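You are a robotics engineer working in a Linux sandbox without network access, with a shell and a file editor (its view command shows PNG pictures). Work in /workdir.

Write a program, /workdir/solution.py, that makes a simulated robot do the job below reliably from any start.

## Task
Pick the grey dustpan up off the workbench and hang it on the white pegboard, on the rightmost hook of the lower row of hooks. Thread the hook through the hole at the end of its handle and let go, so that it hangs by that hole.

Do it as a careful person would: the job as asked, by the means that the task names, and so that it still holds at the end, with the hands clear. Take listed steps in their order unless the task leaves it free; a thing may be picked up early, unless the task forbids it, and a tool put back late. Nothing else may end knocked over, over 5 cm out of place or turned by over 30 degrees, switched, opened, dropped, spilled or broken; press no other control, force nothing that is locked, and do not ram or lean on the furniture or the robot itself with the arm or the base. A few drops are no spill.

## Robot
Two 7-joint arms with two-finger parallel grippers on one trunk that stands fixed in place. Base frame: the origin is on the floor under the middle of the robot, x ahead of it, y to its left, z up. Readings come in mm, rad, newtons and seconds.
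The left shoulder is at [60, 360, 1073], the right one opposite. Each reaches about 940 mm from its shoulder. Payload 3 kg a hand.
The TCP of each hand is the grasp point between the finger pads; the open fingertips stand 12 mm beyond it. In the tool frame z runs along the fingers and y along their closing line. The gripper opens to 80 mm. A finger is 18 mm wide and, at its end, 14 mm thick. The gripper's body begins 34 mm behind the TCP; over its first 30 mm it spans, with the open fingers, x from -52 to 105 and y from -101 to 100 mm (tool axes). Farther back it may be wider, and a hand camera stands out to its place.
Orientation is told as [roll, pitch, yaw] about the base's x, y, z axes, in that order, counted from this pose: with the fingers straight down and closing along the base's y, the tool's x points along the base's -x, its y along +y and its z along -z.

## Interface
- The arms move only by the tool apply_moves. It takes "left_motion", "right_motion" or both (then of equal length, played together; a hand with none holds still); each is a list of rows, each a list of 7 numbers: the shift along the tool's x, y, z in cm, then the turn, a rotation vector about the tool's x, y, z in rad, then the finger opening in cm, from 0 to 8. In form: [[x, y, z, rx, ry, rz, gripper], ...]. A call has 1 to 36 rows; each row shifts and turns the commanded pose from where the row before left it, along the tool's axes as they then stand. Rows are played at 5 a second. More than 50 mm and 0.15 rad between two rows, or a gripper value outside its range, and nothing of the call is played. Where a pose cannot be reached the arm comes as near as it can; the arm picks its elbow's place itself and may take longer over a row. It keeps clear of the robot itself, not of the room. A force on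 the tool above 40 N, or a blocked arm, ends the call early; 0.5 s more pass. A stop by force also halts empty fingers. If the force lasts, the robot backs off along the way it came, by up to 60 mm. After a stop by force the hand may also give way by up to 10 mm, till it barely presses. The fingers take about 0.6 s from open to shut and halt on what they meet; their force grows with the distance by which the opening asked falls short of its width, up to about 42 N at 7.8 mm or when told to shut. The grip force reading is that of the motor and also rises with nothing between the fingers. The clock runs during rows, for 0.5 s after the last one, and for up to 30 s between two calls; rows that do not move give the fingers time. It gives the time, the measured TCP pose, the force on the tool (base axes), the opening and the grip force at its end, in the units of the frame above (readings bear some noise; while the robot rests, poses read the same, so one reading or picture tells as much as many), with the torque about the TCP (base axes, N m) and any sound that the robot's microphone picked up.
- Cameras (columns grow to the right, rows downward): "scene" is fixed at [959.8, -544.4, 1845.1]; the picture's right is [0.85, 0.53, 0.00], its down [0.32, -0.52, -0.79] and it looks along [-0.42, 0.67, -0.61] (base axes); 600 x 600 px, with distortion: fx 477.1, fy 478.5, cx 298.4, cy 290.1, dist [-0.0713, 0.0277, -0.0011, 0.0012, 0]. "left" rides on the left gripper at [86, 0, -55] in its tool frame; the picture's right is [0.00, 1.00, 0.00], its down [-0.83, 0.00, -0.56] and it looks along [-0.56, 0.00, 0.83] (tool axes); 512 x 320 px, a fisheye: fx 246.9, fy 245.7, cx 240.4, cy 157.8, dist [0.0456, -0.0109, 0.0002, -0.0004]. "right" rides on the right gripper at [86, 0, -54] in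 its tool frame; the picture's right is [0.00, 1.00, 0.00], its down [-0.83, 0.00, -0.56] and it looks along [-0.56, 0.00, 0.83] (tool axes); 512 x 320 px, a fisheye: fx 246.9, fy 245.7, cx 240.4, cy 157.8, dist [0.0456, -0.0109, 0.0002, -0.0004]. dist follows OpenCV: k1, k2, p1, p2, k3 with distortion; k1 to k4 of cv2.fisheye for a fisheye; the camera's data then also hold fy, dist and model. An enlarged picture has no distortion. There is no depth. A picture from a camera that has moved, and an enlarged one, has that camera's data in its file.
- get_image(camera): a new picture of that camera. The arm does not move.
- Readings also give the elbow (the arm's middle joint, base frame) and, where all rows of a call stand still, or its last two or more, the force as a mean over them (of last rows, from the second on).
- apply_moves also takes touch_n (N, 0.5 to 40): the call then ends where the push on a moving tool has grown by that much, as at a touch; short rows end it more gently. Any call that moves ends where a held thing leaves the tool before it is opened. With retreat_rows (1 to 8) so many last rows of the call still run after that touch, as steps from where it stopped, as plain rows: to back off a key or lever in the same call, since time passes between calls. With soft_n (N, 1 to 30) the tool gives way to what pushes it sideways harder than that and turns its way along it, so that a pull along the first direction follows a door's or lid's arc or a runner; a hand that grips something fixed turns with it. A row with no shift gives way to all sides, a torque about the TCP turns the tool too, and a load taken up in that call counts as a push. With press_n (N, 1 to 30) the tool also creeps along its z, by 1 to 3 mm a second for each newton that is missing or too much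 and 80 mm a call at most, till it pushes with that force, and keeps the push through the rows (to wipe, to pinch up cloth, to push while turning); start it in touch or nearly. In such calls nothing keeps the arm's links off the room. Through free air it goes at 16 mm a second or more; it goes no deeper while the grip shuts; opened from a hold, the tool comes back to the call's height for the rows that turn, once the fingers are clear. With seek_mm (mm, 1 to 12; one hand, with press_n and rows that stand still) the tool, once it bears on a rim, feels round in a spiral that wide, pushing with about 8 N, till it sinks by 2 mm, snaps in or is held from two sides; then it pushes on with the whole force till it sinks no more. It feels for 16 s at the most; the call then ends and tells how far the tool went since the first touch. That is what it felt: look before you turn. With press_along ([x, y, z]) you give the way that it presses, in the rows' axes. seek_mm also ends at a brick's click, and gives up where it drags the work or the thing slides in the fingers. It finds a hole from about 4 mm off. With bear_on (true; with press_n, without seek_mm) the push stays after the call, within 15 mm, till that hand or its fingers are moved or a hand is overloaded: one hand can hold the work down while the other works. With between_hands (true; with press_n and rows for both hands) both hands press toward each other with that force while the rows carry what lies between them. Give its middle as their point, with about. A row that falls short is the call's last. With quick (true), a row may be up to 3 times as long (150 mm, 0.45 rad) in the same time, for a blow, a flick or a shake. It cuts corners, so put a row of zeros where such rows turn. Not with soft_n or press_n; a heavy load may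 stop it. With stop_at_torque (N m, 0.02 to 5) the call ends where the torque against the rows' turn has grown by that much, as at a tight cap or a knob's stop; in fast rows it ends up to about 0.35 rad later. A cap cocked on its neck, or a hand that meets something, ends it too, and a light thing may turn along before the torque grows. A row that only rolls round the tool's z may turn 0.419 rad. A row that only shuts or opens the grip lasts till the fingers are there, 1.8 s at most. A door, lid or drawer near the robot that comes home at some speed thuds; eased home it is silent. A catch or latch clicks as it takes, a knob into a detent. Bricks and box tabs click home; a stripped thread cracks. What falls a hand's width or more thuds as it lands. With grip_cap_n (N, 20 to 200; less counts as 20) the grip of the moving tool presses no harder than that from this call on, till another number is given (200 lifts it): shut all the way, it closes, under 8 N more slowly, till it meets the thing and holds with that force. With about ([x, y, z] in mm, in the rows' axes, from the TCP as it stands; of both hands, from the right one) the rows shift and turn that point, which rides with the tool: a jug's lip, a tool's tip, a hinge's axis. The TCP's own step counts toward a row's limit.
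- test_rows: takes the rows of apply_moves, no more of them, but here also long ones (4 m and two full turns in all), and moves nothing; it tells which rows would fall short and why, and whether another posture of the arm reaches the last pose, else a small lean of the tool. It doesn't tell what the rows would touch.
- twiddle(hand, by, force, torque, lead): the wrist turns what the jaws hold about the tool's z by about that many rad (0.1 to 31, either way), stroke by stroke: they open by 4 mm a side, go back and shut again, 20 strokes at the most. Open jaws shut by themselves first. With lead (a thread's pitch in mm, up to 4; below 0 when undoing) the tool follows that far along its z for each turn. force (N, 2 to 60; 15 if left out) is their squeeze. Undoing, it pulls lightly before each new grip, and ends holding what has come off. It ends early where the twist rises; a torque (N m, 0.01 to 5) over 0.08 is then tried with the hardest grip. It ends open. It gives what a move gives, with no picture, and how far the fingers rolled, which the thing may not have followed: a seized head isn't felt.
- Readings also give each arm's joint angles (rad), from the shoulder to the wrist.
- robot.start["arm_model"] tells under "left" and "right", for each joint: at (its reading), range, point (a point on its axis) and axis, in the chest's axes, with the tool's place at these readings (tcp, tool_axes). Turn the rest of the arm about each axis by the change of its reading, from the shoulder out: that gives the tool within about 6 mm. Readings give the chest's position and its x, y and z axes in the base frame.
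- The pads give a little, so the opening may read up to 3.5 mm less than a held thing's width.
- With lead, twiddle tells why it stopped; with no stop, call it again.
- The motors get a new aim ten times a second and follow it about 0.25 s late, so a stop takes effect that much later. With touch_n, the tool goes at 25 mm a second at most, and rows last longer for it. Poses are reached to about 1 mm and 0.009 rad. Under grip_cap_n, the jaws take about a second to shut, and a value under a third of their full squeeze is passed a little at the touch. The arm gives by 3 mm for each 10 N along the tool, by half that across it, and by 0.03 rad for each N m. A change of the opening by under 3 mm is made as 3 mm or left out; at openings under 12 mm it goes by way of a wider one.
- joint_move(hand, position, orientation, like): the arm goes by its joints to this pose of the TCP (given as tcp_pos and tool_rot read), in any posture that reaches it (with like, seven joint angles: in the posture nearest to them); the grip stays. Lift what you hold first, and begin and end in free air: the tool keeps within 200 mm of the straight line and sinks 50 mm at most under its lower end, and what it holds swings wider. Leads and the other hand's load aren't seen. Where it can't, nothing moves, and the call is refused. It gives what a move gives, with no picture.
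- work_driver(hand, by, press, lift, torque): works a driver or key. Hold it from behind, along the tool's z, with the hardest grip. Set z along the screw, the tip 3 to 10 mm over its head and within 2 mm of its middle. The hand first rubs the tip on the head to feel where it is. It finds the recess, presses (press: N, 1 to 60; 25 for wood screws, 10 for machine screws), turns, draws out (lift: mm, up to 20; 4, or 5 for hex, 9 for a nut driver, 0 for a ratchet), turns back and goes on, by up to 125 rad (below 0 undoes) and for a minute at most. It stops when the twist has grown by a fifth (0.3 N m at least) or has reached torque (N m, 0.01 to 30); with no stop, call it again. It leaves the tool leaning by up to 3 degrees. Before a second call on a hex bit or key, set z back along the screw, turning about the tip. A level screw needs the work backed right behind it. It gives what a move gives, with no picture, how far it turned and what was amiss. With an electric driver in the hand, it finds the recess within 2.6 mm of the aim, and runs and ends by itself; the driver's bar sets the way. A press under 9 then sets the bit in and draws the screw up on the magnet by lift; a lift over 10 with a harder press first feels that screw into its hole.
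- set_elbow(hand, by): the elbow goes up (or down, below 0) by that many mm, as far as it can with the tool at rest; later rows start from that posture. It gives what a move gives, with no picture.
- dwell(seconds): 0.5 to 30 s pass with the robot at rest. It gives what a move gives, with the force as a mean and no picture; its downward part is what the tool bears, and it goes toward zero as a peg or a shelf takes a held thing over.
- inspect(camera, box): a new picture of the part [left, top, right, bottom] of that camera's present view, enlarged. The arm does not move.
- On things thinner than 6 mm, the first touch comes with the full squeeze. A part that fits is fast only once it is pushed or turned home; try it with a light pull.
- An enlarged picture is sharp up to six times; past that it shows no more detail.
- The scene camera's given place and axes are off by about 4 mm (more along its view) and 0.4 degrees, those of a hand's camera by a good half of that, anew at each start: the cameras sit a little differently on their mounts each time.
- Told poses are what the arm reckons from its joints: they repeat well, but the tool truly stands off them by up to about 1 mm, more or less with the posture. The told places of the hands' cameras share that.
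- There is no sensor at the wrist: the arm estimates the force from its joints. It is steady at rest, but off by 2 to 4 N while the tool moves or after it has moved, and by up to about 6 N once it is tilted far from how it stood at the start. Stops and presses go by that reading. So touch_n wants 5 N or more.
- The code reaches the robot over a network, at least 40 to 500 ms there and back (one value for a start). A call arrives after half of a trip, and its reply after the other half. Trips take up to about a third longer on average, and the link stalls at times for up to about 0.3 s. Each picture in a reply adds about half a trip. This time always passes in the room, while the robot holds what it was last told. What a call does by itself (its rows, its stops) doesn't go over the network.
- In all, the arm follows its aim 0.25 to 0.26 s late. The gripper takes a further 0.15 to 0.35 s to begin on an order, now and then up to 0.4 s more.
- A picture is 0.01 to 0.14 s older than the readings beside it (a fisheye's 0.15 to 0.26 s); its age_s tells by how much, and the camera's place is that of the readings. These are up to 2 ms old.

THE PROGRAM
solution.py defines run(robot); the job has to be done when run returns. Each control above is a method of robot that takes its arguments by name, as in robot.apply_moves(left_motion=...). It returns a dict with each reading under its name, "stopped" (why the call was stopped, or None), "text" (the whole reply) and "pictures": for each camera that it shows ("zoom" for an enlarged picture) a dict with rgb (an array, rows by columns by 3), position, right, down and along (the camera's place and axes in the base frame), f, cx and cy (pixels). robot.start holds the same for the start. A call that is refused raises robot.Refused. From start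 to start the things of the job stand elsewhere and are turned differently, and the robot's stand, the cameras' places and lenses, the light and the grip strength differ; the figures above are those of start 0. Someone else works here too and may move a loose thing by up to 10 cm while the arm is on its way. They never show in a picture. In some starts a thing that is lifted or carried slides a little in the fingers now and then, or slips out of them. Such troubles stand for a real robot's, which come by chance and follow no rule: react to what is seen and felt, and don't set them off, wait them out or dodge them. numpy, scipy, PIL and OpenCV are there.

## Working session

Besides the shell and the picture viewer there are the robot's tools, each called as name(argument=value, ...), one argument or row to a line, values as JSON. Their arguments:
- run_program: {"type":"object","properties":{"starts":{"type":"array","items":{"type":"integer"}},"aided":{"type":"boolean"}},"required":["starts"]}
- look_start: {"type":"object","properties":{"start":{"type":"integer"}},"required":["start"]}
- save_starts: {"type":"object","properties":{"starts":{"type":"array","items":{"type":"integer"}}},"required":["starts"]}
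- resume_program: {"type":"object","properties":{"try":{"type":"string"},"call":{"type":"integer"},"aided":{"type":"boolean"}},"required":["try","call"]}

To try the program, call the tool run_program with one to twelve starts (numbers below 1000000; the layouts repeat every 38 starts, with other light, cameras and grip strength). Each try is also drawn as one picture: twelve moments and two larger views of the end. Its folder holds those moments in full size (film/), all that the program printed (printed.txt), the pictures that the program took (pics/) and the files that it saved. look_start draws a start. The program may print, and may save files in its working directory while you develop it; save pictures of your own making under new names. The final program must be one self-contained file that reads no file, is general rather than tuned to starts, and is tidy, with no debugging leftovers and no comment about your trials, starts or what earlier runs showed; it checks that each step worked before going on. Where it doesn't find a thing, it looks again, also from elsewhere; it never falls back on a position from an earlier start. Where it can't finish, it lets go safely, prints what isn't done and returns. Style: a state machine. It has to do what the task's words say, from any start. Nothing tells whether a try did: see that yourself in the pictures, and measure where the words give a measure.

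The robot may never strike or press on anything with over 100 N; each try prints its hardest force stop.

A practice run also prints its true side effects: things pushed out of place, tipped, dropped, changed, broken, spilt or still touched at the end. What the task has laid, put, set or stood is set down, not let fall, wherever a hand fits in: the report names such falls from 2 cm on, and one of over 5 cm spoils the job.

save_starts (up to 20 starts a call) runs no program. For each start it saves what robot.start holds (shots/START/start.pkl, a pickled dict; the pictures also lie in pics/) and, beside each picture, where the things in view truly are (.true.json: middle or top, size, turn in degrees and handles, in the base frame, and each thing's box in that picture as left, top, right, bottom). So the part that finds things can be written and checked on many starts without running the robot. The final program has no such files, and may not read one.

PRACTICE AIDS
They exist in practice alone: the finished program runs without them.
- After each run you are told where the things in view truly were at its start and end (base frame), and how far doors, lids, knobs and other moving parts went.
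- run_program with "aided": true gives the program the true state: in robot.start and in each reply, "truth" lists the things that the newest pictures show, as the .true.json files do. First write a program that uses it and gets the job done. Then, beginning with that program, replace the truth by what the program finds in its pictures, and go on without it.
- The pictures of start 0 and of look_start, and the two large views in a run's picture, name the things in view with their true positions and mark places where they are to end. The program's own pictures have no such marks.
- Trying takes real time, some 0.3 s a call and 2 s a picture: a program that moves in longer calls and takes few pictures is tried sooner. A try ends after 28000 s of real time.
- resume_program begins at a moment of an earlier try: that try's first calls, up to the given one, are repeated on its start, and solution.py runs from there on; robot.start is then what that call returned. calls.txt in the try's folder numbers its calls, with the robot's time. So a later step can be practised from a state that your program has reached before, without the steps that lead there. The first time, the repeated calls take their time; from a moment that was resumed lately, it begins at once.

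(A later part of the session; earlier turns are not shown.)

```bash
cd /workdir && cat src/10_* src/20_* src/30_* src/40_*
```

```text
import copy
from collections import Counter, namedtuple
from functools import cached_property

import cv2
import numpy as np
from scipy import ndimage, optimize, spatial
from scipy.sparse.csgraph import dijkstra
from scipy.spatial.transform import Rotation

# Lengths are in mm and angles in rad. A pose is a 4 x 4 matrix.

X, Y, Z = np.eye(3)
DEG = np.pi / 180
HANDS = ("left", "right")


# ------------------------------------------------------------------ geometry

def unit(v):
    v = np.asarray(v, float)
    return v / np.maximum(np.linalg.norm(v, axis=-1, keepdims=True), 1e-12)


def pose(rot=None, pos=None):
    m = np.eye(4)
    if rot is not None:
        m[:3, :3] = rot
    if pos is not None:
        m[:3, 3] = pos
    return m


def shift(x, y, z):
    return pose(pos=(x, y, z))


def turn(axis, angle):
    return pose(Rotation.from_rotvec(np.asarray(axis, float) * angle).as_matrix())


def inverse(m):
    return pose(m[:3, :3].T, -m[:3, :3].T @ m[:3, 3])


def apply(m, points):
    return np.asarray(points, float) @ m[:3, :3].T + m[:3, 3]


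def rotvec(rot):
    return Rotation.from_matrix(rot).as_rotvec()


def orthonormal(rot):
    u, _, vt = np.linalg.svd(rot)
    return u @ vt


def gap(a, b):
    """The distance and the angle between two poses."""
    return np.linalg.norm(a[:3, 3] - b[:3, 3]), np.linalg.norm(rotvec(a[:3, :3].T @ b[:3, :3]))


def between(a, b, step, angle):
    """Poses along the straight way from a (left out) to b, at most so far apart."""
    dist, ang = gap(a, b)
    count = max(1, int(np.ceil(max(dist / step, ang / angle) - 1e-6)))
    part = np.arange(1, count + 1)[:, None] / count
    out = np.tile(np.eye(4), (count, 1, 1))
    out[:, :3, :3] = a[:3, :3] @ Rotation.from_rotvec(part * rotvec(a[:3, :3].T @ b[:3, :3])).as_matrix()
    out[:, :3, 3] = a[:3, 3] + part * (b[:3, 3] - a[:3, 3])
    return out


def lattice(xs, ys, zs):
    return np.stack(np.meshgrid(xs, ys, zs, indexing="ij"), -1).reshape(-1, 3).astype(float)


def balls(points, radius):
    points = np.asarray(points, float).reshape(-1, 3)
    return np.c_[points, np.full(len(points), float(radius))]


def box_distance(points, boxes):
    """Signed distance from points to the nearest of the boxes (x0, x1, y0, y1, z0, z1)."""
    nearest = np.full(points.shape[:-1], np.inf, np.float32)
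    points = points.astype(np.float32)
    for box in boxes:
        d = [np.maximum(box[2 * i] - points[..., i], points[..., i] - box[2 * i + 1]) for i in range(3)]
        outside = np.sqrt(sum(np.maximum(e, 0) ** 2 for e in d))
        nearest = np.minimum(nearest, outside + np.minimum(np.maximum(np.maximum(d[0], d[1]), d[2]), 0))
    return nearest


# ------------------------------------------------------------------ shapes of the things

BENCH_TOP = 880.0

# Dustpan frame: origin in the middle of the hole, x toward the handle's end, z along the hole,
# on the open side.
PAN_FLOOR = -52.0
PAN_BACK, PAN_LIP, PAN_HALF, PAN_RIM = -111.7, -326.6, 121.0, -2.0
PAN_RUBBER = -282.3
PAN_MIDDLE = np.array([160.0, 0, 0])
PAN_WEIGHT = np.array([-193.0, 0, -36])
HANDLE_SLOPE = 0.093
HANDLE_WIDTH, HANDLE_HEIGHT = 22.0, 20.0
HOLE, HOLE_DEPTH = 4.1, 10.2
PAN_BALLS = np.vstack([
    balls(lattice(np.linspace(-140, -240, 4), np.linspace(-98, 98, 7), [-27]), 28),
    balls(lattice([-275, -315], np.linspace(-110, 110, 9), [-42]), 15),
    balls([(x, 0, x * HANDLE_SLOPE) for x in (3, -17, -37)], 12)])
PAN_BOXES = [(PAN_LIP, PAN_BACK, -PAN_HALF, PAN_HALF, PAN_FLOOR, PAN_RIM), (PAN_BACK, 16, -11, 11, -22, 10)]

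# Board and hook frames: x to the right, y into the wall, z up. The hook's origin is the bend of its
# right prong.
WIRE = 2.4
PRONG_GAP = 22.0
TIP_LENGTH, TIP_RISE = 20.1, 65.5 * DEG
TIP = TIP_LENGTH * np.array([0, -np.cos(TIP_RISE), np.sin(TIP_RISE)])
ROOT = np.array([0, 79.0, -5.0])
HOOK_OUT = 84.0

# Board frame: the wall, the space far to the left that is not looked at, and what stands out of the board.
WALL_BOXES = [(-3000, 3000, -3, 400, -1500, 1500), (-3000, -875, -2000, 400, -1500, 1500)]
HOOKS_BOX = (-875, 0, -HOOK_OUT - 14, 0, 60, 900)

# Hook frame: the shelf and the hooks to its left, and the hooks above it.
NEIGHBOUR_BOXES = [(-800, -104, -14, HOOK_OUT, -215, 60), (-800, 60, -14, HOOK_OUT, 180, 600)]

# Drill frame: origin on the bench under the spindle, y from the drill's front toward its column.
# Its green foot and head, its bulky grey parts, and the room that its slim parts take.
DRILL_GREEN = [(-100, 100, -109, 196, 0, 35), (-48, 48, -47, 192, 275, 410)]
DRILL_GREY = [(-96, 96, -102, 102, 35, 66), (-52, 52, -48, 276, 412, 468), (-50, 50, 188, 282, 275, 412)]
DRILL_BOXES = DRILL_GREEN + DRILL_GREY + [
    (-96, 96, 76, 98, 66, 96), (-26, 26, 120, 172, 35, 275), (-20, 20, -20, 20, 115, 275),
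    (-20, 20, 130, 180, 468, 492), (-40, -5, -64, -46, 300, 340), (48, 95, -10, 62, 315, 400),
    (65, 105, -62, 10, 375, 450), (70, 112, -122, -55, 435, 500)]

# Base frame: the robot's own stand, and the space behind and beside it that it has no view of.
STAND_BOXES = [(-200, 200, -520, 520, 0, 745), (-200, 10, -110, 110, 745, 1550)]
UNSEEN_BOXES = [(-2000, -330, -2000, 2000, 0, 3000), (-2000, 2000, -2000, -760, 0, 3000)]


def grip_on_handle(along, lean, roll=0.0):
    """The tool in the dustpan frame: across the handle, camera over the hole, leaning to the pan."""
    return shift(along, 0, along * HANDLE_SLOPE - 1) @ turn(X, roll) @ turn(Y, -lean) @ pose(np.diag([1.0, -1.0, -1.0]))


def width_in(grip):
    """How far apart the fingers stand when they hold the handle so."""
    return np.abs(grip[1:3, 1]) @ (HANDLE_WIDTH, HANDLE_HEIGHT)


def lean_of(grip):
    return np.arctan2(grip[0, 2], -grip[2, 2])


# The dustpan pivots in the fingers where its weight acts on a longer lever than this, for each newton of grip.
LEVER_PER_NEWTON = 4.0


def least_tilt(grip, lever):
    """How far the dustpan has to hang down from level for its weight to act on no more than this lever."""
    back, _, down = grip[:3, 3] - PAN_WEIGHT
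    return max(np.arccos(min(lever / np.hypot(back, down), 1)) - np.arctan2(down, back), 0.0)


def raising(tilt):
    """Poses of the dustpan, from where it lies: the handle goes up round the lip, then all of it rises."""
    lip = shift(PAN_LIP, 0, PAN_FLOOR)
    arc = [lip @ turn(Y, -angle) @ inverse(lip) for angle in np.linspace(0, tilt, 2 + int(tilt / 0.15))[1:]]
    return arc + [shift(0, 0, height) @ arc[-1] for height in (30, 60)]


# The dustpan is turned aside on the hook so that its tray passes the end of the shelf.
ASIDE = 12 * DEG
SQUARE_TO_TIP = 90 * DEG - TIP_RISE
MOST_SWING = 15 * DEG

# The way of the hole round the bend: swing in degrees, y and z from the bend.
ROUND_THE_BEND = np.array([(0, -4.4, 9.0), (8, -2.7, 6.3), (14, -1.7, 4.8), (22, -0.6, 3.6), (31, 1.3, 2.2),
                           (39, 3.2, 1.2), (47, 5.5, 0.5), (53, 10.0, 0.0), (54, 14.0, -0.1)])


def on_hook(place, swing, aside=ASIDE):
    """The dustpan in the hook frame: hole at place, swung down from being square to the tip."""
    return pose(pos=place) @ turn(X, SQUARE_TO_TIP + swing) @ turn(Z, 90 * DEG + aside)


def before_hook(swing):
    return on_hook(TIP + (0, -60, 45), swing)


def over_tip(height, swing):
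    """The hole's middle so high over the tip, with the wire's line centred in the part that it meets."""
    met = np.clip(HOLE_DEPTH / 2 - height, 0, HOLE_DEPTH)
    below = (HOLE_DEPTH - met) / 2
    return on_hook(TIP + (height - below) * unit(TIP), swing) @ shift(0, 0, below)


def threading(swing):
    return [on_hook((0, y, z), max(angle * DEG, swing)) for angle, y, z in ROUND_THE_BEND]


def on_wire(hole, within):
    """Whether a place in the hook frame lies on the level part of the right prong."""
    return 2 < hole[1] < HOOK_OUT and np.linalg.norm(np.cross(hole, unit(ROOT))) < within

# ------------------------------------------------------------------ the arms

FINGERS_DOWN = np.diag([-1.0, 1.0, -1.0])

# Balls that cover each link, from the shoulder, with all joints at zero: (link, centre, radius).
LINK_BALLS = [
    (0, (0, 0, -180), 68), (0, (0, 0, -100), 68), (0, (0, -55, 0), 64), (1, (0, 55, 0), 64),
    (1, (0, 20, 85), 62), (1, (0, 0, 160), 60), (2, (0, 0, 235), 60), (2, (45, 35, 285), 60),
    (2, (82, 55, 316), 58), (3, (82, -50, 316), 58), (3, (45, -30, 360), 60), (3, (0, 0, 415), 60),
    (4, (0, 0, 480), 58), (4, (0, 45, 545), 46), (4, (0, 80, 610), 40), (4, (0, 72, 700), 60),
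    (5, (0, 0, 700), 54), (5, (-45, 0, 690), 54), (5, (-88, 0, 672), 54), (5, (-88, 0, 730), 52),
    (6, (-88, 0, 780), 50)]
LINK_OF_BALL = np.array([b[0] for b in LINK_BALLS])

# The gripper's body and its camera, in the tool frame.
HAND_BALLS = np.vstack([
    balls(lattice([-10, 10], np.linspace(-91, 91, 13), [-44]), 12),
    balls(lattice([0], np.linspace(-80, 80, 9), [-66, -88]), 25),
    balls(lattice([-38], [-7, 7], [-54, -70]), 16),
    balls([(0, -72, -112), (-35, 35, -122), (-50, 64, -118), (50, 0, -85)], 26),
    balls([(90, 0, -66)], 30)])


def finger_balls(opening):
    tips = lattice([-3, 3], [opening / 2 + 7], [-6, 5])
    roots = lattice([0], [opening / 2 + 15], [-24])
    one = np.vstack([balls(tips, 8), balls(roots, 14)])
    return np.vstack([one, one * (1, -1, 1, 1)])


class Arm:
    """Kinematics of one arm, for many postures at once."""

    def __init__(self, start, hand):
        model = start["arm_model"][hand]
        chest = pose(np.array(start["chest axes"]).T, start["chest position"])
        self.limits = np.array(model["range"])
        self.points = apply(chest, model["point"])
        self.axes = unit(model["axis"]) @ chest[:3, :3].T
        self.tool = chest @ pose(orthonormal(np.array(model["tool_axes"]).T), model["tcp"])
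        links = self.links(-np.array([model["at"]]))[0]
        self.points = np.array([apply(m, p) for m, p in zip(links, self.points)])
        self.axes = np.einsum("jab,jb->ja", links[:, :3, :3], self.axes)
        self.tool = links[6] @ self.tool
        self.shoulder = self.points[0]
        self.balls = np.array([(*(self.shoulder + centre), radius) for _, centre, radius in LINK_BALLS])

    def links(self, q):
        """How each link has moved from its place at zero, for each row of q."""
        cross = np.cross(np.eye(3), self.axes[:, None])
        moves = np.tile(np.eye(4), q.shape + (1, 1))
        q = q[..., None, None]
        moves[..., :3, :3] += np.sin(q) * cross + (1 - np.cos(q)) * (cross @ cross)
        moves[..., :3, 3] = self.points - np.einsum("njab,jb->nja", moves[..., :3, :3], self.points)
        for j in range(1, 7):
            moves[:, j] = moves[:, j - 1] @ moves[:, j]
        return moves

    def tools(self, q):
        return self.links(q)[:, 6] @ self.tool

    def solve(self, q, targets, rounds=4):
        """The postures reached from q by least joint motion, and whether they meet the targets."""
        q = np.array(q, float)
        for left in range(rounds, -1, -1):
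            links = self.links(q)
            tool = links[:, 6] @ self.tool
            error = np.c_[(targets[:, :3, 3] - tool[:, :3, 3]) / 300,
                          rotvec(targets[:, :3, :3] @ tool[:, :3, :3].transpose(0, 2, 1))]
            met = np.abs(error).max(1) < 3e-3
            if not left or met.all():
                return q, met
            axes = np.einsum("njab,jb->nja", links[..., :3, :3], self.axes)
            points = np.einsum("njab,jb->nja", links[..., :3, :3], self.points) + links[..., :3, 3]
            jac = np.concatenate([np.cross(axes, tool[:, None, :3, 3] - points) / 300, axes], 2)
            gram = jac.transpose(0, 2, 1) @ jac + 1e-3 * np.eye(6)
            step = (jac @ np.linalg.solve(gram, error[..., None]))[..., 0]
            step *= np.minimum(1, 0.35 / np.maximum(np.abs(step).max(1, keepdims=True), 1e-9))
            q = np.clip(q + step, self.limits[:, 0], self.limits[:, 1])

    def slack(self, q):
        """How far the nearest joint is from its stop."""
        return np.minimum(q - self.limits[:, 0], self.limits[:, 1] - q).min(-1)

    def awkwardness(self, q):
        """A cost for being near a stop, folded up tightly or much twisted."""
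        excess = np.maximum(q[..., 1:5] - (1.8, 1.8, 2.5, 2.0), 0) + np.maximum((-0.8, -1.8, 0, -2.0) - q[..., 1:5], 0)
        return excess @ (3, 2, 3, 2) + 10 * np.maximum(0.3 - self.slack(q), 0)

    def shape(self, q, in_tool):
        """The balls of the links, then those given in the tool frame, and the tool's poses."""
        links = self.links(np.atleast_2d(q))
        tool = links[:, 6] @ self.tool
        own = links[:, LINK_OF_BALL]
        centres = np.concatenate([
            np.einsum("nkab,kb->nka", own[..., :3, :3], self.balls[:, :3]) + own[..., :3, 3],
            in_tool[:, :3] @ tool[:, :3, :3].transpose(0, 2, 1) + tool[:, None, :3, 3]], 1)
        return centres, np.r_[self.balls[:, 3], in_tool[:, 3]], tool


# ------------------------------------------------------------------ planning

WIDE_BERTH, LEAST_BERTH = 50.0, 18.0
ENOUGH, AMPLE = 8.0, 25.0


class Space:
    """What one arm has to keep clear of, and its ways among these things."""

    def __init__(self, arm, obstacles, other, opening, load=None, lever=np.inf):
        self.arm = arm
        self.obstacles = [(inverse(frame), boxes) for frame, boxes in obstacles]
        self.other = other
        self.load, self.lever = load, lever
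        self.in_tool = np.vstack([HAND_BALLS, finger_balls(opening)])
        self.load_from = len(LINK_BALLS) + len(self.in_tool)
        if load is not None:
            self.in_tool = np.vstack([self.in_tool, np.c_[apply(load, PAN_BALLS[:, :3]), PAN_BALLS[:, 3]]])
        self.rng = np.random.default_rng(0)

    def clearances(self, q):
        """The room left round the links, the hand and the load, for each row of q."""
        centres, radii, _ = self.arm.shape(q, self.in_tool)
        links = len(LINK_BALLS)
        room = np.full(centres.shape[:2], 200.0)
        moving = centres[:, 4:]
        for into, boxes in self.obstacles:
            room[:, 4:] = np.minimum(room[:, 4:], box_distance(apply(into, moving), boxes) - radii[4:])

        def apart(a, b, b_radii):
            square = (a ** 2).sum(-1)[..., None] + (b ** 2).sum(-1)[..., None, :] - 2 * a @ np.swapaxes(b, -1, -2)
            return (np.sqrt(np.maximum(square, 0)) - b_radii).min(-1)

        room = np.minimum(room, apart(centres, self.other[:, :3], self.other[:, 3]) - radii - 15)
        upper, wrist = np.searchsorted(LINK_OF_BALL, (4, 5))
        room[:, wrist:] = np.minimum(room[:, wrist:], apart(
            centres[:, wrist:], centres[:, :upper], radii[:upper]) - radii[wrist:] - 15)
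        load = room[:, self.load_from:].min(1) if len(radii) > self.load_from else np.full(len(room), 200.0)
        return room[:, :links].min(1), room[:, links:self.load_from].min(1), load

    def clearance(self, q):
        return np.minimum.reduce(self.clearances(q))

    def postures(self, targets, seeds=10, near=None):
        """Postures that reach each target: the index of the target, and the posture."""
        index = np.repeat(np.arange(len(targets)), seeds)
        targets = np.asarray(targets)[index]
        away = targets[:, :3, 3] - self.arm.shoulder
        sense = self.arm.axes[0, 2]
        swivel = self.rng.uniform(-1.3, 1.3, len(index))
        q = np.tile([0, 0.2, 0, 1.5, 0, 1.5, 0], (len(index), 1))
        q[:, 0] = sense * np.arctan2(away[:, 1], away[:, 0]) + swivel
        q[:, 2] = -swivel
        q[:, 1] += self.rng.uniform(-0.7, 0.5, len(index))
        q[:, 4] = self.rng.uniform(-1, 1, len(index))
        q[:, 6] = self.rng.uniform(*self.arm.limits[6], len(index))
        if near is not None:
            q[::seeds] = near
        q, met = self.arm.solve(q, targets, 30)
        return index[met], q[met]

    def best_postures(self, target, now):
        """The postures that reach the target with room to spare, mild and near ones first."""
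        q = self.postures([target], 30, now)[1]
        if not len(q):
            return q
        room = self.clearance(q)
        cost = self.arm.awkwardness(q) + np.linalg.norm(q - now, axis=1) - np.minimum(room, WIDE_BERTH) / 25
        return q[[i for i in np.argsort(cost) if room[i] > 5]]

    def trace(self, q, ways):
        """Follows straight ways (one for all, or one for each row of q), as the arm does. Gives the last
        postures and each way's margin: the least room left at the joints' stops and round the arm."""
        ways = np.broadcast_to(ways, (len(q), *np.shape(ways)[-3:]))
        margin = self.margin(q)
        for targets in np.swapaxes(ways, 0, 1):
            q, met = self.arm.solve(q, targets, 6)
            margin = np.where(met, np.minimum(margin, self.margin(q)), -AMPLE)
        return q, margin

    def margin(self, q):
        links, hand, load = self.clearances(q)
        return np.minimum.reduce([100 * self.arm.slack(q), links - 10, 1.5 * hand, load + 25]).clip(-AMPLE, AMPLE)

    def along(self, paths, parts):
        """Postures along paths of five knots, so many to a join. With a load they are bent so that it
        hangs as it does at the steeper end of the path for most of the way."""
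        shares = np.linspace(0, 1, 4 * parts + 1)[:, None]
        q = np.maximum(1 - np.abs(4 * shares - np.arange(5)), 0) @ paths
        if self.load is None:
            return q
        tools = self.arm.tools(q.reshape(-1, 7))
        up = tools[:, 2, :3].reshape(len(paths), -1, 3)
        first, last = up[0, [0, -1]]
        blend = np.clip(3 * shares - 2 * ((first - last) @ self.load[:3, 0] > 0), 0, 1)
        wanted = unit(first + blend * (last - first))
        angles = np.arccos(np.clip((wanted * up).sum(-1, keepdims=True), -1, 1))
        tools[:, :3, :3] @= Rotation.from_rotvec((unit(np.cross(wanted, up)) * angles).reshape(-1, 3)).as_matrix()
        return self.arm.solve(q.reshape(-1, 7), tools, 5)[0].reshape(q.shape)

    def route(self, start, goal):
        """The knots of a path from start to goal that keeps clear of everything, or None."""
        ends = self.clearance(np.array([start, goal]))
        span = max(np.linalg.norm(goal - start), 0.5)

        def cost(paths):
            q = self.along(paths, 6)
            steps = np.linalg.norm(np.diff(q, axis=1), axis=2)
            q = q[:, 1:].reshape(-1, 7)
            trouble = (np.maximum(WIDE_BERTH - self.clearance(q), 0) / 15) ** 2 + self.tipping(q)
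            return (steps ** 2 * 24 / span + trouble.reshape(steps.shape) * (steps + 0.03)).sum(1)

        def clear(path, berth):
            q = self.along(path[None], 40)[0]
            needed = np.minimum(berth, np.minimum(ends[0] - 3 + 40 * np.abs(q - start).max(1),
                                                  ends[1] - 3 + 40 * np.abs(q - goal).max(1)))
            return (self.clearance(q) > needed).all() and np.abs(np.diff(q, axis=0)).max() < 0.12

        best = np.linspace(start, goal, 5)
        if self.load is None and clear(best, WIDE_BERTH):
            return best[[0, -1]]
        for attempt in range(24):
            spread = np.clip(span / 4, 0.15, 0.6) * (1, 0.5, 0.25)[attempt % 3]
            noise = self.rng.normal(size=(24, 1, 7)) * [[0.7], [1], [0.7]] + 0.5 * self.rng.normal(size=(24, 3, 7))
            tried = np.tile(best, (25, 1, 1))
            tried[1:, 1:-1] = np.clip(best[1:-1] + spread * noise * self.rng.uniform(0, 1, (24, 1, 7)),
                                      self.arm.limits[:, 0] + 0.08, self.arm.limits[:, 1] - 0.08)
            best = tried[cost(tried).argmin()]
            if attempt >= (5 if self.load is None else 14) and attempt % 3 == 2 and clear(best, LEAST_BERTH):
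                return best
        return None

    def tipping(self, q):
        """A cost for holding the load so that it may pivot in the fingers, or askew, or near a joint's stop."""
        if self.load is None:
            return np.zeros(len(q))
        up = self.arm.tools(q)[:, 2, :3]
        lever = np.abs(np.cross(apply(self.load, PAN_WEIGHT), up)[:, 1])
        return (40 * np.maximum(lever / self.lever - 0.75, 0) + 20 * np.maximum(np.abs(up[:, 1]) - 0.2, 0)
                + 20 * np.maximum(0.2 - self.arm.slack(q), 0))
```

```bash
cd /workdir && cat src/75_* src/50_*
```

```text
# ------------------------------------------------------------------ choosing grips and ways

HOVER = 90.0
PLAY = 12.0
CELL = 10
HANGING_GRIPS = [(along, lean * DEG) for along in (-75, -62) for lean in (20, 12, 28, 4, 36)]
LEAST_LEAN = -2 * DEG
TIPPED_GRIP = grip_on_handle(-75, -22 * DEG)
PAN_FOOTPRINT = np.vstack([lattice([PAN_LIP, PAN_BACK], np.linspace(-PAN_HALF, PAN_HALF, 17), [0]),
                           lattice(np.linspace(PAN_LIP, PAN_BACK, 15), [-PAN_HALF, PAN_HALF], [0]),
                           lattice(np.linspace(PAN_BACK, 13, 9), [-11, 11], [0])])

Pick = namedtuple("Pick", "hand grip postures way margin lifts")


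def other(hand):
    return HANDS[hand == "left"]


def above(tools, heights=(HOVER / 3, 2 * HOVER / 3, HOVER)):
    """Tool poses drawn up from the handle by these heights, as steeply as the fingers' faces allow."""
    closing = tools[..., None, :3, 1]
    raised = np.repeat(tools[..., None, :, :], len(heights), -3)
    raised[..., :3, 3] += unit(Z - closing * closing[..., 2:]) * np.array(heights)[:, None]
    return raised


def sliding_grips():
    """Every grip on the handle, camera either way, that keeps the gripper's body off the dustpan."""
    grips = [grip_on_handle(along, lean * DEG, roll * DEG) @ turn(Z, flip) for along in (-60, -30)
             for flip in (0, np.pi) for lean in (10, -10, 30, -30) for roll in (0, 25, -25)]
    return [grip for grip in grips
            if (box_distance(apply(grip, HAND_BALLS[:, :3]), PAN_BOXES) - HAND_BALLS[:, 3]).min() > 3]


def hangable(grip):
    """Whether the hand's camera stays clear of the hook's tip with the dustpan held so."""
    return lean_of(grip) > LEAST_LEAN - 3 * DEG


def entry_swing(grip, lever):
    return np.clip(least_tilt(grip, 0.95 * lever) - SQUARE_TO_TIP, 3 * DEG, MOST_SWING)


def arrival(grip, lever):
    """The dustpan in the hook frame at the end of the carry, hanging steeply enough not to pivot."""
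    return before_hook(max(least_tilt(grip, 0.72 * lever) - SQUARE_TO_TIP, entry_swing(grip, lever)))


def in_line_with_tip(height, swing, held):
    """The dustpan in the hook frame, so high over the tip that the hand's camera sees the tip through the hole."""
    level = on_hook(TIP, swing)
    return level @ pose(pos=height * unit((inverse(held) @ HAND_EYE)[:3, 3]) / np.cos(swing))


class Room:
    """What has been found so far, and what the arms can do among it."""

    def __init__(self, rig):
        self.rig = rig
        self.drill = self.board = self.hook = self.pan = None
        self.bench_views = []
        self.lever = np.inf

    def space(self, hand, opening, load=None, near=()):
        """The arm's surroundings, less those that it means to be near to ("bench", "pan", "hook", "arm")."""
        fixed = STAND_BOXES + UNSEEN_BOXES
        if not ("bench" in near and load is not None):
            fixed = fixed + [(200, 2000, -2000, 2000, 0, BENCH_TOP + (0 if "bench" in near else 20))]
        things = [(np.eye(4), fixed), (self.drill, DRILL_BOXES), (self.board, WALL_BOXES),
                  (self.hook, NEIGHBOUR_BOXES) if "hook" in near else (self.board, [HOOKS_BOX]),
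                  (None if "pan" in near or load is not None else self.pan, PAN_BOXES)]
        neighbour = balls([0, 0, 0], 1) if "arm" in near else self.rig.body(other(hand))
        return Space(self.rig.arms[hand], [thing for thing in things if thing[0] is not None], neighbour,
                     opening, load, self.lever)

    def hanging_postures(self, hand, grip):
        """Postures at the end of the carry from which the arm can thread and let go, with their margins."""
        space = self.space(hand, HANDLE_WIDTH, inverse(grip), ("hook", "arm"))
        swing = entry_swing(grip, self.lever)
        way = self.hook @ np.array([arrival(grip, self.lever), over_tip(15, swing), *threading(swing)[2::2]]) @ grip
        q = space.postures(way[:1], 36, self.rig.joints(hand))[1]
        if not len(q):
            return q, np.zeros(0)
        return q, space.trace(q, [*way[1:], way[-1] @ shift(0, 0, -50)])[1]

    def taking_postures(self, hand, pans, grip, seeds):
        """Postures that hold the handle of each of these dustpans: which one, the posture, the posture
        over it and the margin of the way down."""
        space = self.space(hand, width_in(grip) + PLAY, None, ("bench", "pan", "arm"))
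        index, q = space.postures(pans @ grip, seeds, self.rig.joints(hand))
        if not len(q):
            return index, q, q, np.zeros(0)
        return index, q, *space.trace(q, above(pans[index] @ grip))

    def carrying_margin(self, hand, q, ways, grip):
        space = self.space(hand, HANDLE_WIDTH, inverse(grip), ("bench", "arm"))
        return space.trace(q, ways @ grip)

    def lowering(self, pick, grip):
        """Tool poses that lay the dustpan back, lip first, and the postures to begin them in, best first.
        As the lip bears on the bench, the dustpan turns back by as much as it has tipped in the fingers."""
        sag = max(lean_of(pick.grip) - lean_of(grip), 0)
        tilt = np.arcsin(pick.way[-1][2, 0]) + sag + 0.01
        way = np.array([self.pan @ pan @ grip @ turn(Y, sag * (1 - np.arcsin(pan[2, 0]) / tilt))
                        for pan in (np.eye(4), *raising(tilt))])
        space = self.space(pick.hand, HANDLE_WIDTH + PLAY, None, ("bench", "pan"))
        q = space.postures(way[:1], 48, pick.postures[0])[1]
        if len(q):
            q, margins = space.trace(q, way[1:])
            q = q[np.argsort(np.linalg.norm(q - self.rig.joints(pick.hand), axis=1) - margins)]
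        return way[::-1], q

    def lookout(self, hand, spot):
        """A pose, with its postures, from which the hand's camera looks down on a spot of the bench."""
        space, now = self.space(hand, self.rig.width(hand)), self.rig.joints(hand)
        outward = unit((spot - space.arm.shoulder) * (1, 1, 0))
        for back, height in ((60, 430), (200, 430), (60, 640), (300, 560)):
            target = looking_at(spot, spot - back * outward + height * Z, -outward)
            q = space.best_postures(target, now)
            if len(q):
                break
        return target, q

    def picks(self, hand):
        """Ways for this hand to take the dustpan. Each comes with its score, the grip as it will be once the
        dustpan is lifted, and the postures in which the carry begins and ends."""
        arm, now = self.rig.arms[hand], self.rig.joints(hand)
        for along, lean in HANGING_GRIPS:
            grip = grip_on_handle(along, lean)
            _, q, hover, down = self.taking_postures(hand, self.pan[None], grip, 48)
            if not len(q) or entry_swing(grip, self.lever) >= MOST_SWING and along != HANGING_GRIPS[0][0]:
                continue
            if not (self.hanging_postures(hand, grip)[1] > 0).any():
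                continue
            wanted = least_tilt(grip, 0.75 * self.lever)
            for tilt in np.arange(wanted, -1e-6, -10 * DEG):
                kept = lean - max(least_tilt(grip, 0.88 * self.lever) - tilt, 0)
                if kept < LEAST_LEAN:
                    break
                lifted, up = self.carrying_margin(hand, q, self.pan @ raising(tilt), grip)
                up = np.minimum(up, down)
                hanging, there = self.hanging_postures(hand, grip_on_handle(along, kept)) if up.max() > 0 else ([], [])
                if not len(hanging):
                    continue
                margin = np.minimum(up[:, None], there)
                score = (margin + 0.2 * (up[:, None] + there) - 2.5 * spatial.distance.cdist(lifted, hanging)
                         - (2 * arm.awkwardness(hover) + np.linalg.norm(hover - now, axis=1))[:, None]
                         - 0.25 * (abs(kept - 20 * DEG) + wanted - tilt) / DEG - 0.2 * abs(along + 75))
                row, column = np.unravel_index(score.argmax(), score.shape)
                if margin[row, column] > 0:
                    yield (score.max(), Pick(hand, grip, hover[[row]], raising(tilt), margin[row, column], True),
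                           grip_on_handle(along, kept), lifted[row], hanging[column])

    def plan_pick(self, hand):
        """The best way for this hand to take the dustpan so that it can carry and hang it, or None."""
        for _, pick, grip, lifted, hanging in sorted(self.picks(hand), key=lambda found: -found[0])[:6]:
            print("pick", _, pick.margin, grip[0, 3], lean_of(pick.grip) / DEG, lean_of(grip) / DEG, np.arcsin(pick.way[-1][2, 0]) / DEG, lifted, hanging)  # DEV
            if self.space(hand, HANDLE_WIDTH, inverse(grip), ("arm",)).route(lifted, hanging) is not None:
                return pick
        return None

    def map_round_pan(self, middle, cells):
        """For a grid round the dustpan's weight: the distance to the nearest other thing, and the cells that
        are sure to bear the dustpan."""
        grid = apply(middle, lattice(cells, cells, [0])).reshape(len(cells), len(cells), 3)
        covered = box_distance(apply(inverse(self.pan), grid + 40 * Z), PAN_BOXES) < 25
        drill = np.full(covered.shape, np.inf)
        if self.drill is not None:
            drill = box_distance(apply(inverse(self.drill), grid + 10 * Z), DRILL_GREEN[:1])
        bench, things = map_bench(self.bench_views, grid, covered | (drill < 25))
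        free = np.minimum(drill, CELL * ndimage.distance_transform_edt(~things) if things.any() else np.inf)
        for arm in self.rig.arms.values():
            free = np.minimum(free, np.linalg.norm((grid - arm.shoulder)[..., :2], axis=-1) - arm.balls[0, 3])
        return free.astype(np.float32), cells[np.argwhere(ndimage.binary_erosion(bench, iterations=6) | (drill < 0))]

    def slides(self):
        """The poses that the dustpan can be slid to, meeting nothing and with its weight well on the bench or
        no nearer to an edge than it is. For each, the length of the way and the pose before it on the way."""
        middle = pose(self.board[:3, :3], (*apply(self.pan, PAN_WEIGHT)[:2], BENCH_TOP))
        cells = np.arange(-500, 501, CELL)
        free, borne = self.map_round_pan(middle, cells)
        borne = np.vstack([borne, (0, 0)]).clip(-270, 270)
        moves = lattice(*(np.arange(low, high + 1, CELL) for low, high in zip(borne.min(0), borne.max(0))),
                        np.arange(-18, 19) * CELL)
        pans = np.tile(np.eye(4), (len(moves), 1, 1))
        pans[:, :3, :3] = Rotation.from_rotvec(np.outer(moves[:, 2] / PAN_HALF, Z)).as_matrix()
        pans[:, :2, 3] = moves[:, :2]
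        pans = pans @ inverse(middle) @ self.pan
        outlines = PAN_FOOTPRINT @ pans[:, 1::-1, :3].transpose(0, 2, 1) + pans[:, None, 1::-1, 3]
        room = sample(free, (outlines - cells[0]) / CELL).min(1)
        allowed = room >= min(room[~moves.any(1)][0] - 2, 15)
        tree = spatial.cKDTree(moves[allowed])
        joins = tree.sparse_distance_matrix(tree, 1.8 * CELL, output_type="coo_matrix")
        return middle @ pans[allowed], *dijkstra(joins, indices=tree.query((0, 0, 0))[1], return_predecessors=True)

    def plan_slide(self, hanger):
        """A way for either hand to slide the dustpan to where the hanging hand takes it well, or None."""
        pans, lengths, before = self.slides()
        ends = np.flatnonzero(before >= 0)
        if not len(ends):
            return None
        ends = np.random.default_rng(0).permutation(ends)[:500]
        grip = grip_on_handle(*HANGING_GRIPS[0])
        index, q, _, down = self.taking_postures(hanger, pans[ends], grip, 6)
        if not len(q):
            return None
        lifted = pans[ends[index], None] @ raising(least_tilt(grip, 0.88 * self.lever))
        worth = np.full(len(ends), -AMPLE)
        np.maximum.at(worth, index, np.minimum(self.carrying_margin(hanger, q, lifted, grip)[1], down))
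        starts = [(hand, grip, *self.taking_postures(hand, self.pan[None], grip, 12)[1:])
                  for hand in (hanger, other(hanger)) for grip in sliding_grips()]
        starts = sorted((start for start in starts if len(start[4])), key=lambda start: -start[4].max())[:10]
        best, best_score = None, -np.inf
        for i in np.argsort(lengths[ends] / 40 - worth)[:6]:
            way = [ends[i]]
            while before[way[-1]] >= 0:
                way.append(before[way[-1]])
            way = pans[way[:-1:2][::-1]]
            for hand, grip, q, hover, down in starts:
                space = self.space(hand, width_in(grip) + PLAY, None, ("bench", "pan", "arm"))
                along = space.trace(q, [*way @ grip, *above(way[-1] @ grip)])[1]
                margin = np.minimum(np.minimum(down, along), worth[i])
                score = margin + 0.2 * worth[i] - 0.7 * space.arm.awkwardness(hover)
                if score.max() > best_score:
                    best_score, row = score.max() + 1, score.argmax()
                    best = Pick(hand, grip, hover[[row]], inverse(self.pan) @ way, margin[row], False)
        print("slide", (before >= 0).sum(), worth.max(), best and (best.hand, best.margin, best.grip[:3], apply(best.way[-1], PAN_WEIGHT) - PAN_WEIGHT, rotvec(best.way[-1][:3, :3]) / DEG))  # DEV
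        return best


# ------------------------------------------------------------------ pictures

HAND_EYE = pose(orthonormal(np.array([[0, 1, 0], [-0.83, 0, -0.56], [-0.56, 0, 0.83]]).T), (86, 0, -55))


class View:
    """One picture with its camera. The camera's x is the picture's right and its z the line of sight."""

    def __init__(self, picture, cover=np.zeros((0, 4)), mount_error=np.eye(4)):
        self.cover = cover
        self.rgb = np.asarray(picture["rgb"], np.float32)
        self.size = np.array(self.rgb.shape[1::-1])
        self.free = np.ones(self.rgb.shape[:2] + (1,), np.float32)
        axes = np.array([picture["right"], picture["down"], picture["along"]], float)
        self.pose = pose(orthonormal(axes.T), picture["position"]) @ mount_error
        self.focal = np.array([picture["f"], picture.get("fy") or picture["f"]])
        self.centre = np.array([picture["cx"], picture["cy"]])
        self.fisheye = picture.get("model") == "fisheye"
        self.dist = np.zeros(5) if picture.get("dist") is None else np.array(picture["dist"], float)

    @property
    def place(self):
        return self.pose[:3, 3]

    @cached_property
    def slopes(self):
        return slopes(self.rgb, 1.3) * self.free

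    def masked(self, free):
        """The same picture, of which only the pixels marked as free count."""
        view = copy.copy(self)
        view.free = free[..., None].astype(np.float32)
        view.slopes = self.slopes * view.free
        return view

    def hides(self, points):
        """Whether a part of the robot stands between the camera and each of the points."""
        sight = np.asarray(points, float) - self.place
        length = np.linalg.norm(sight, axis=-1, keepdims=True)
        centres = self.cover[:, :3] - self.place
        along = sight / length @ centres.T
        return ((along > 0) & (along < length)
                & ((centres ** 2).sum(1) - along ** 2 < self.cover[:, 3] ** 2)).any(-1)

    def project(self, points):
        local = (np.asarray(points, float) - self.place) @ self.pose[:3, :3]
        across, depth = local[..., :2], local[..., 2:]
        if self.fisheye:
            radius = np.linalg.norm(across, axis=-1, keepdims=True) + 1e-9
            angle = np.minimum(np.arctan2(radius, depth), 1.7)
            flat = across / radius * angle * np.polyval([*self.dist[3::-1], 1], angle ** 2)
        else:
            flat = np.where(depth > 1, across / np.maximum(depth, 1), 30.0)
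            if self.dist.any():
                k1, k2, p1, p2, k3 = self.dist
                x, y = flat[..., :1], flat[..., 1:]
                square = np.minimum(x * x + y * y, 2)
                flat = (flat * np.polyval([k3, k2, k1, 1], square) + 2 * flat * (p1 * y + p2 * x)
                        + square * (p2, p1))
        return flat * self.focal + self.centre

    def rays(self, pixels):
        pixels = np.ascontiguousarray(pixels, float).reshape(-1, 1, 2)
        matrix = np.array([[self.focal[0], 0, self.centre[0]], [0, self.focal[1], self.centre[1]], [0, 0, 1]])
        undistort = cv2.fisheye.undistortPoints if self.fisheye else cv2.undistortPoints
        flat = undistort(pixels, matrix, self.dist).reshape(-1, 2)
        return unit(np.c_[flat, np.ones(len(flat))] @ self.pose[:3, :3].T)

    def inside(self, pixels, margin=1):
        return ((pixels >= margin) & (pixels <= self.size - 1 - margin)).all(-1)

    def shows(self, points, margin=1):
        return self.inside(self.project(points), margin)


def sample(image, pixels):
    """The image's values at pixels, in an array of their shape."""
    flat = pixels.reshape(-1, 2).astype(np.float32)
    padded = np.resize(flat, (len(flat) // 1024 + 1, 1024, 2))
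    values = cv2.remap(image, padded, None, cv2.INTER_LINEAR, borderMode=cv2.BORDER_REPLICATE)
    return values.reshape(-1, *image.shape[2:])[:len(flat)].reshape(pixels.shape[:-1] + image.shape[2:])


def looking_at(target, place, up):
    """The tool's pose that has its camera at place, facing target, with the camera's side toward up."""
    along = unit(np.asarray(target, float) - place)
    right = unit(np.cross(along, up))
    return pose(np.array([right, np.cross(along, right), along]).T, place) @ inverse(HAND_EYE)
```

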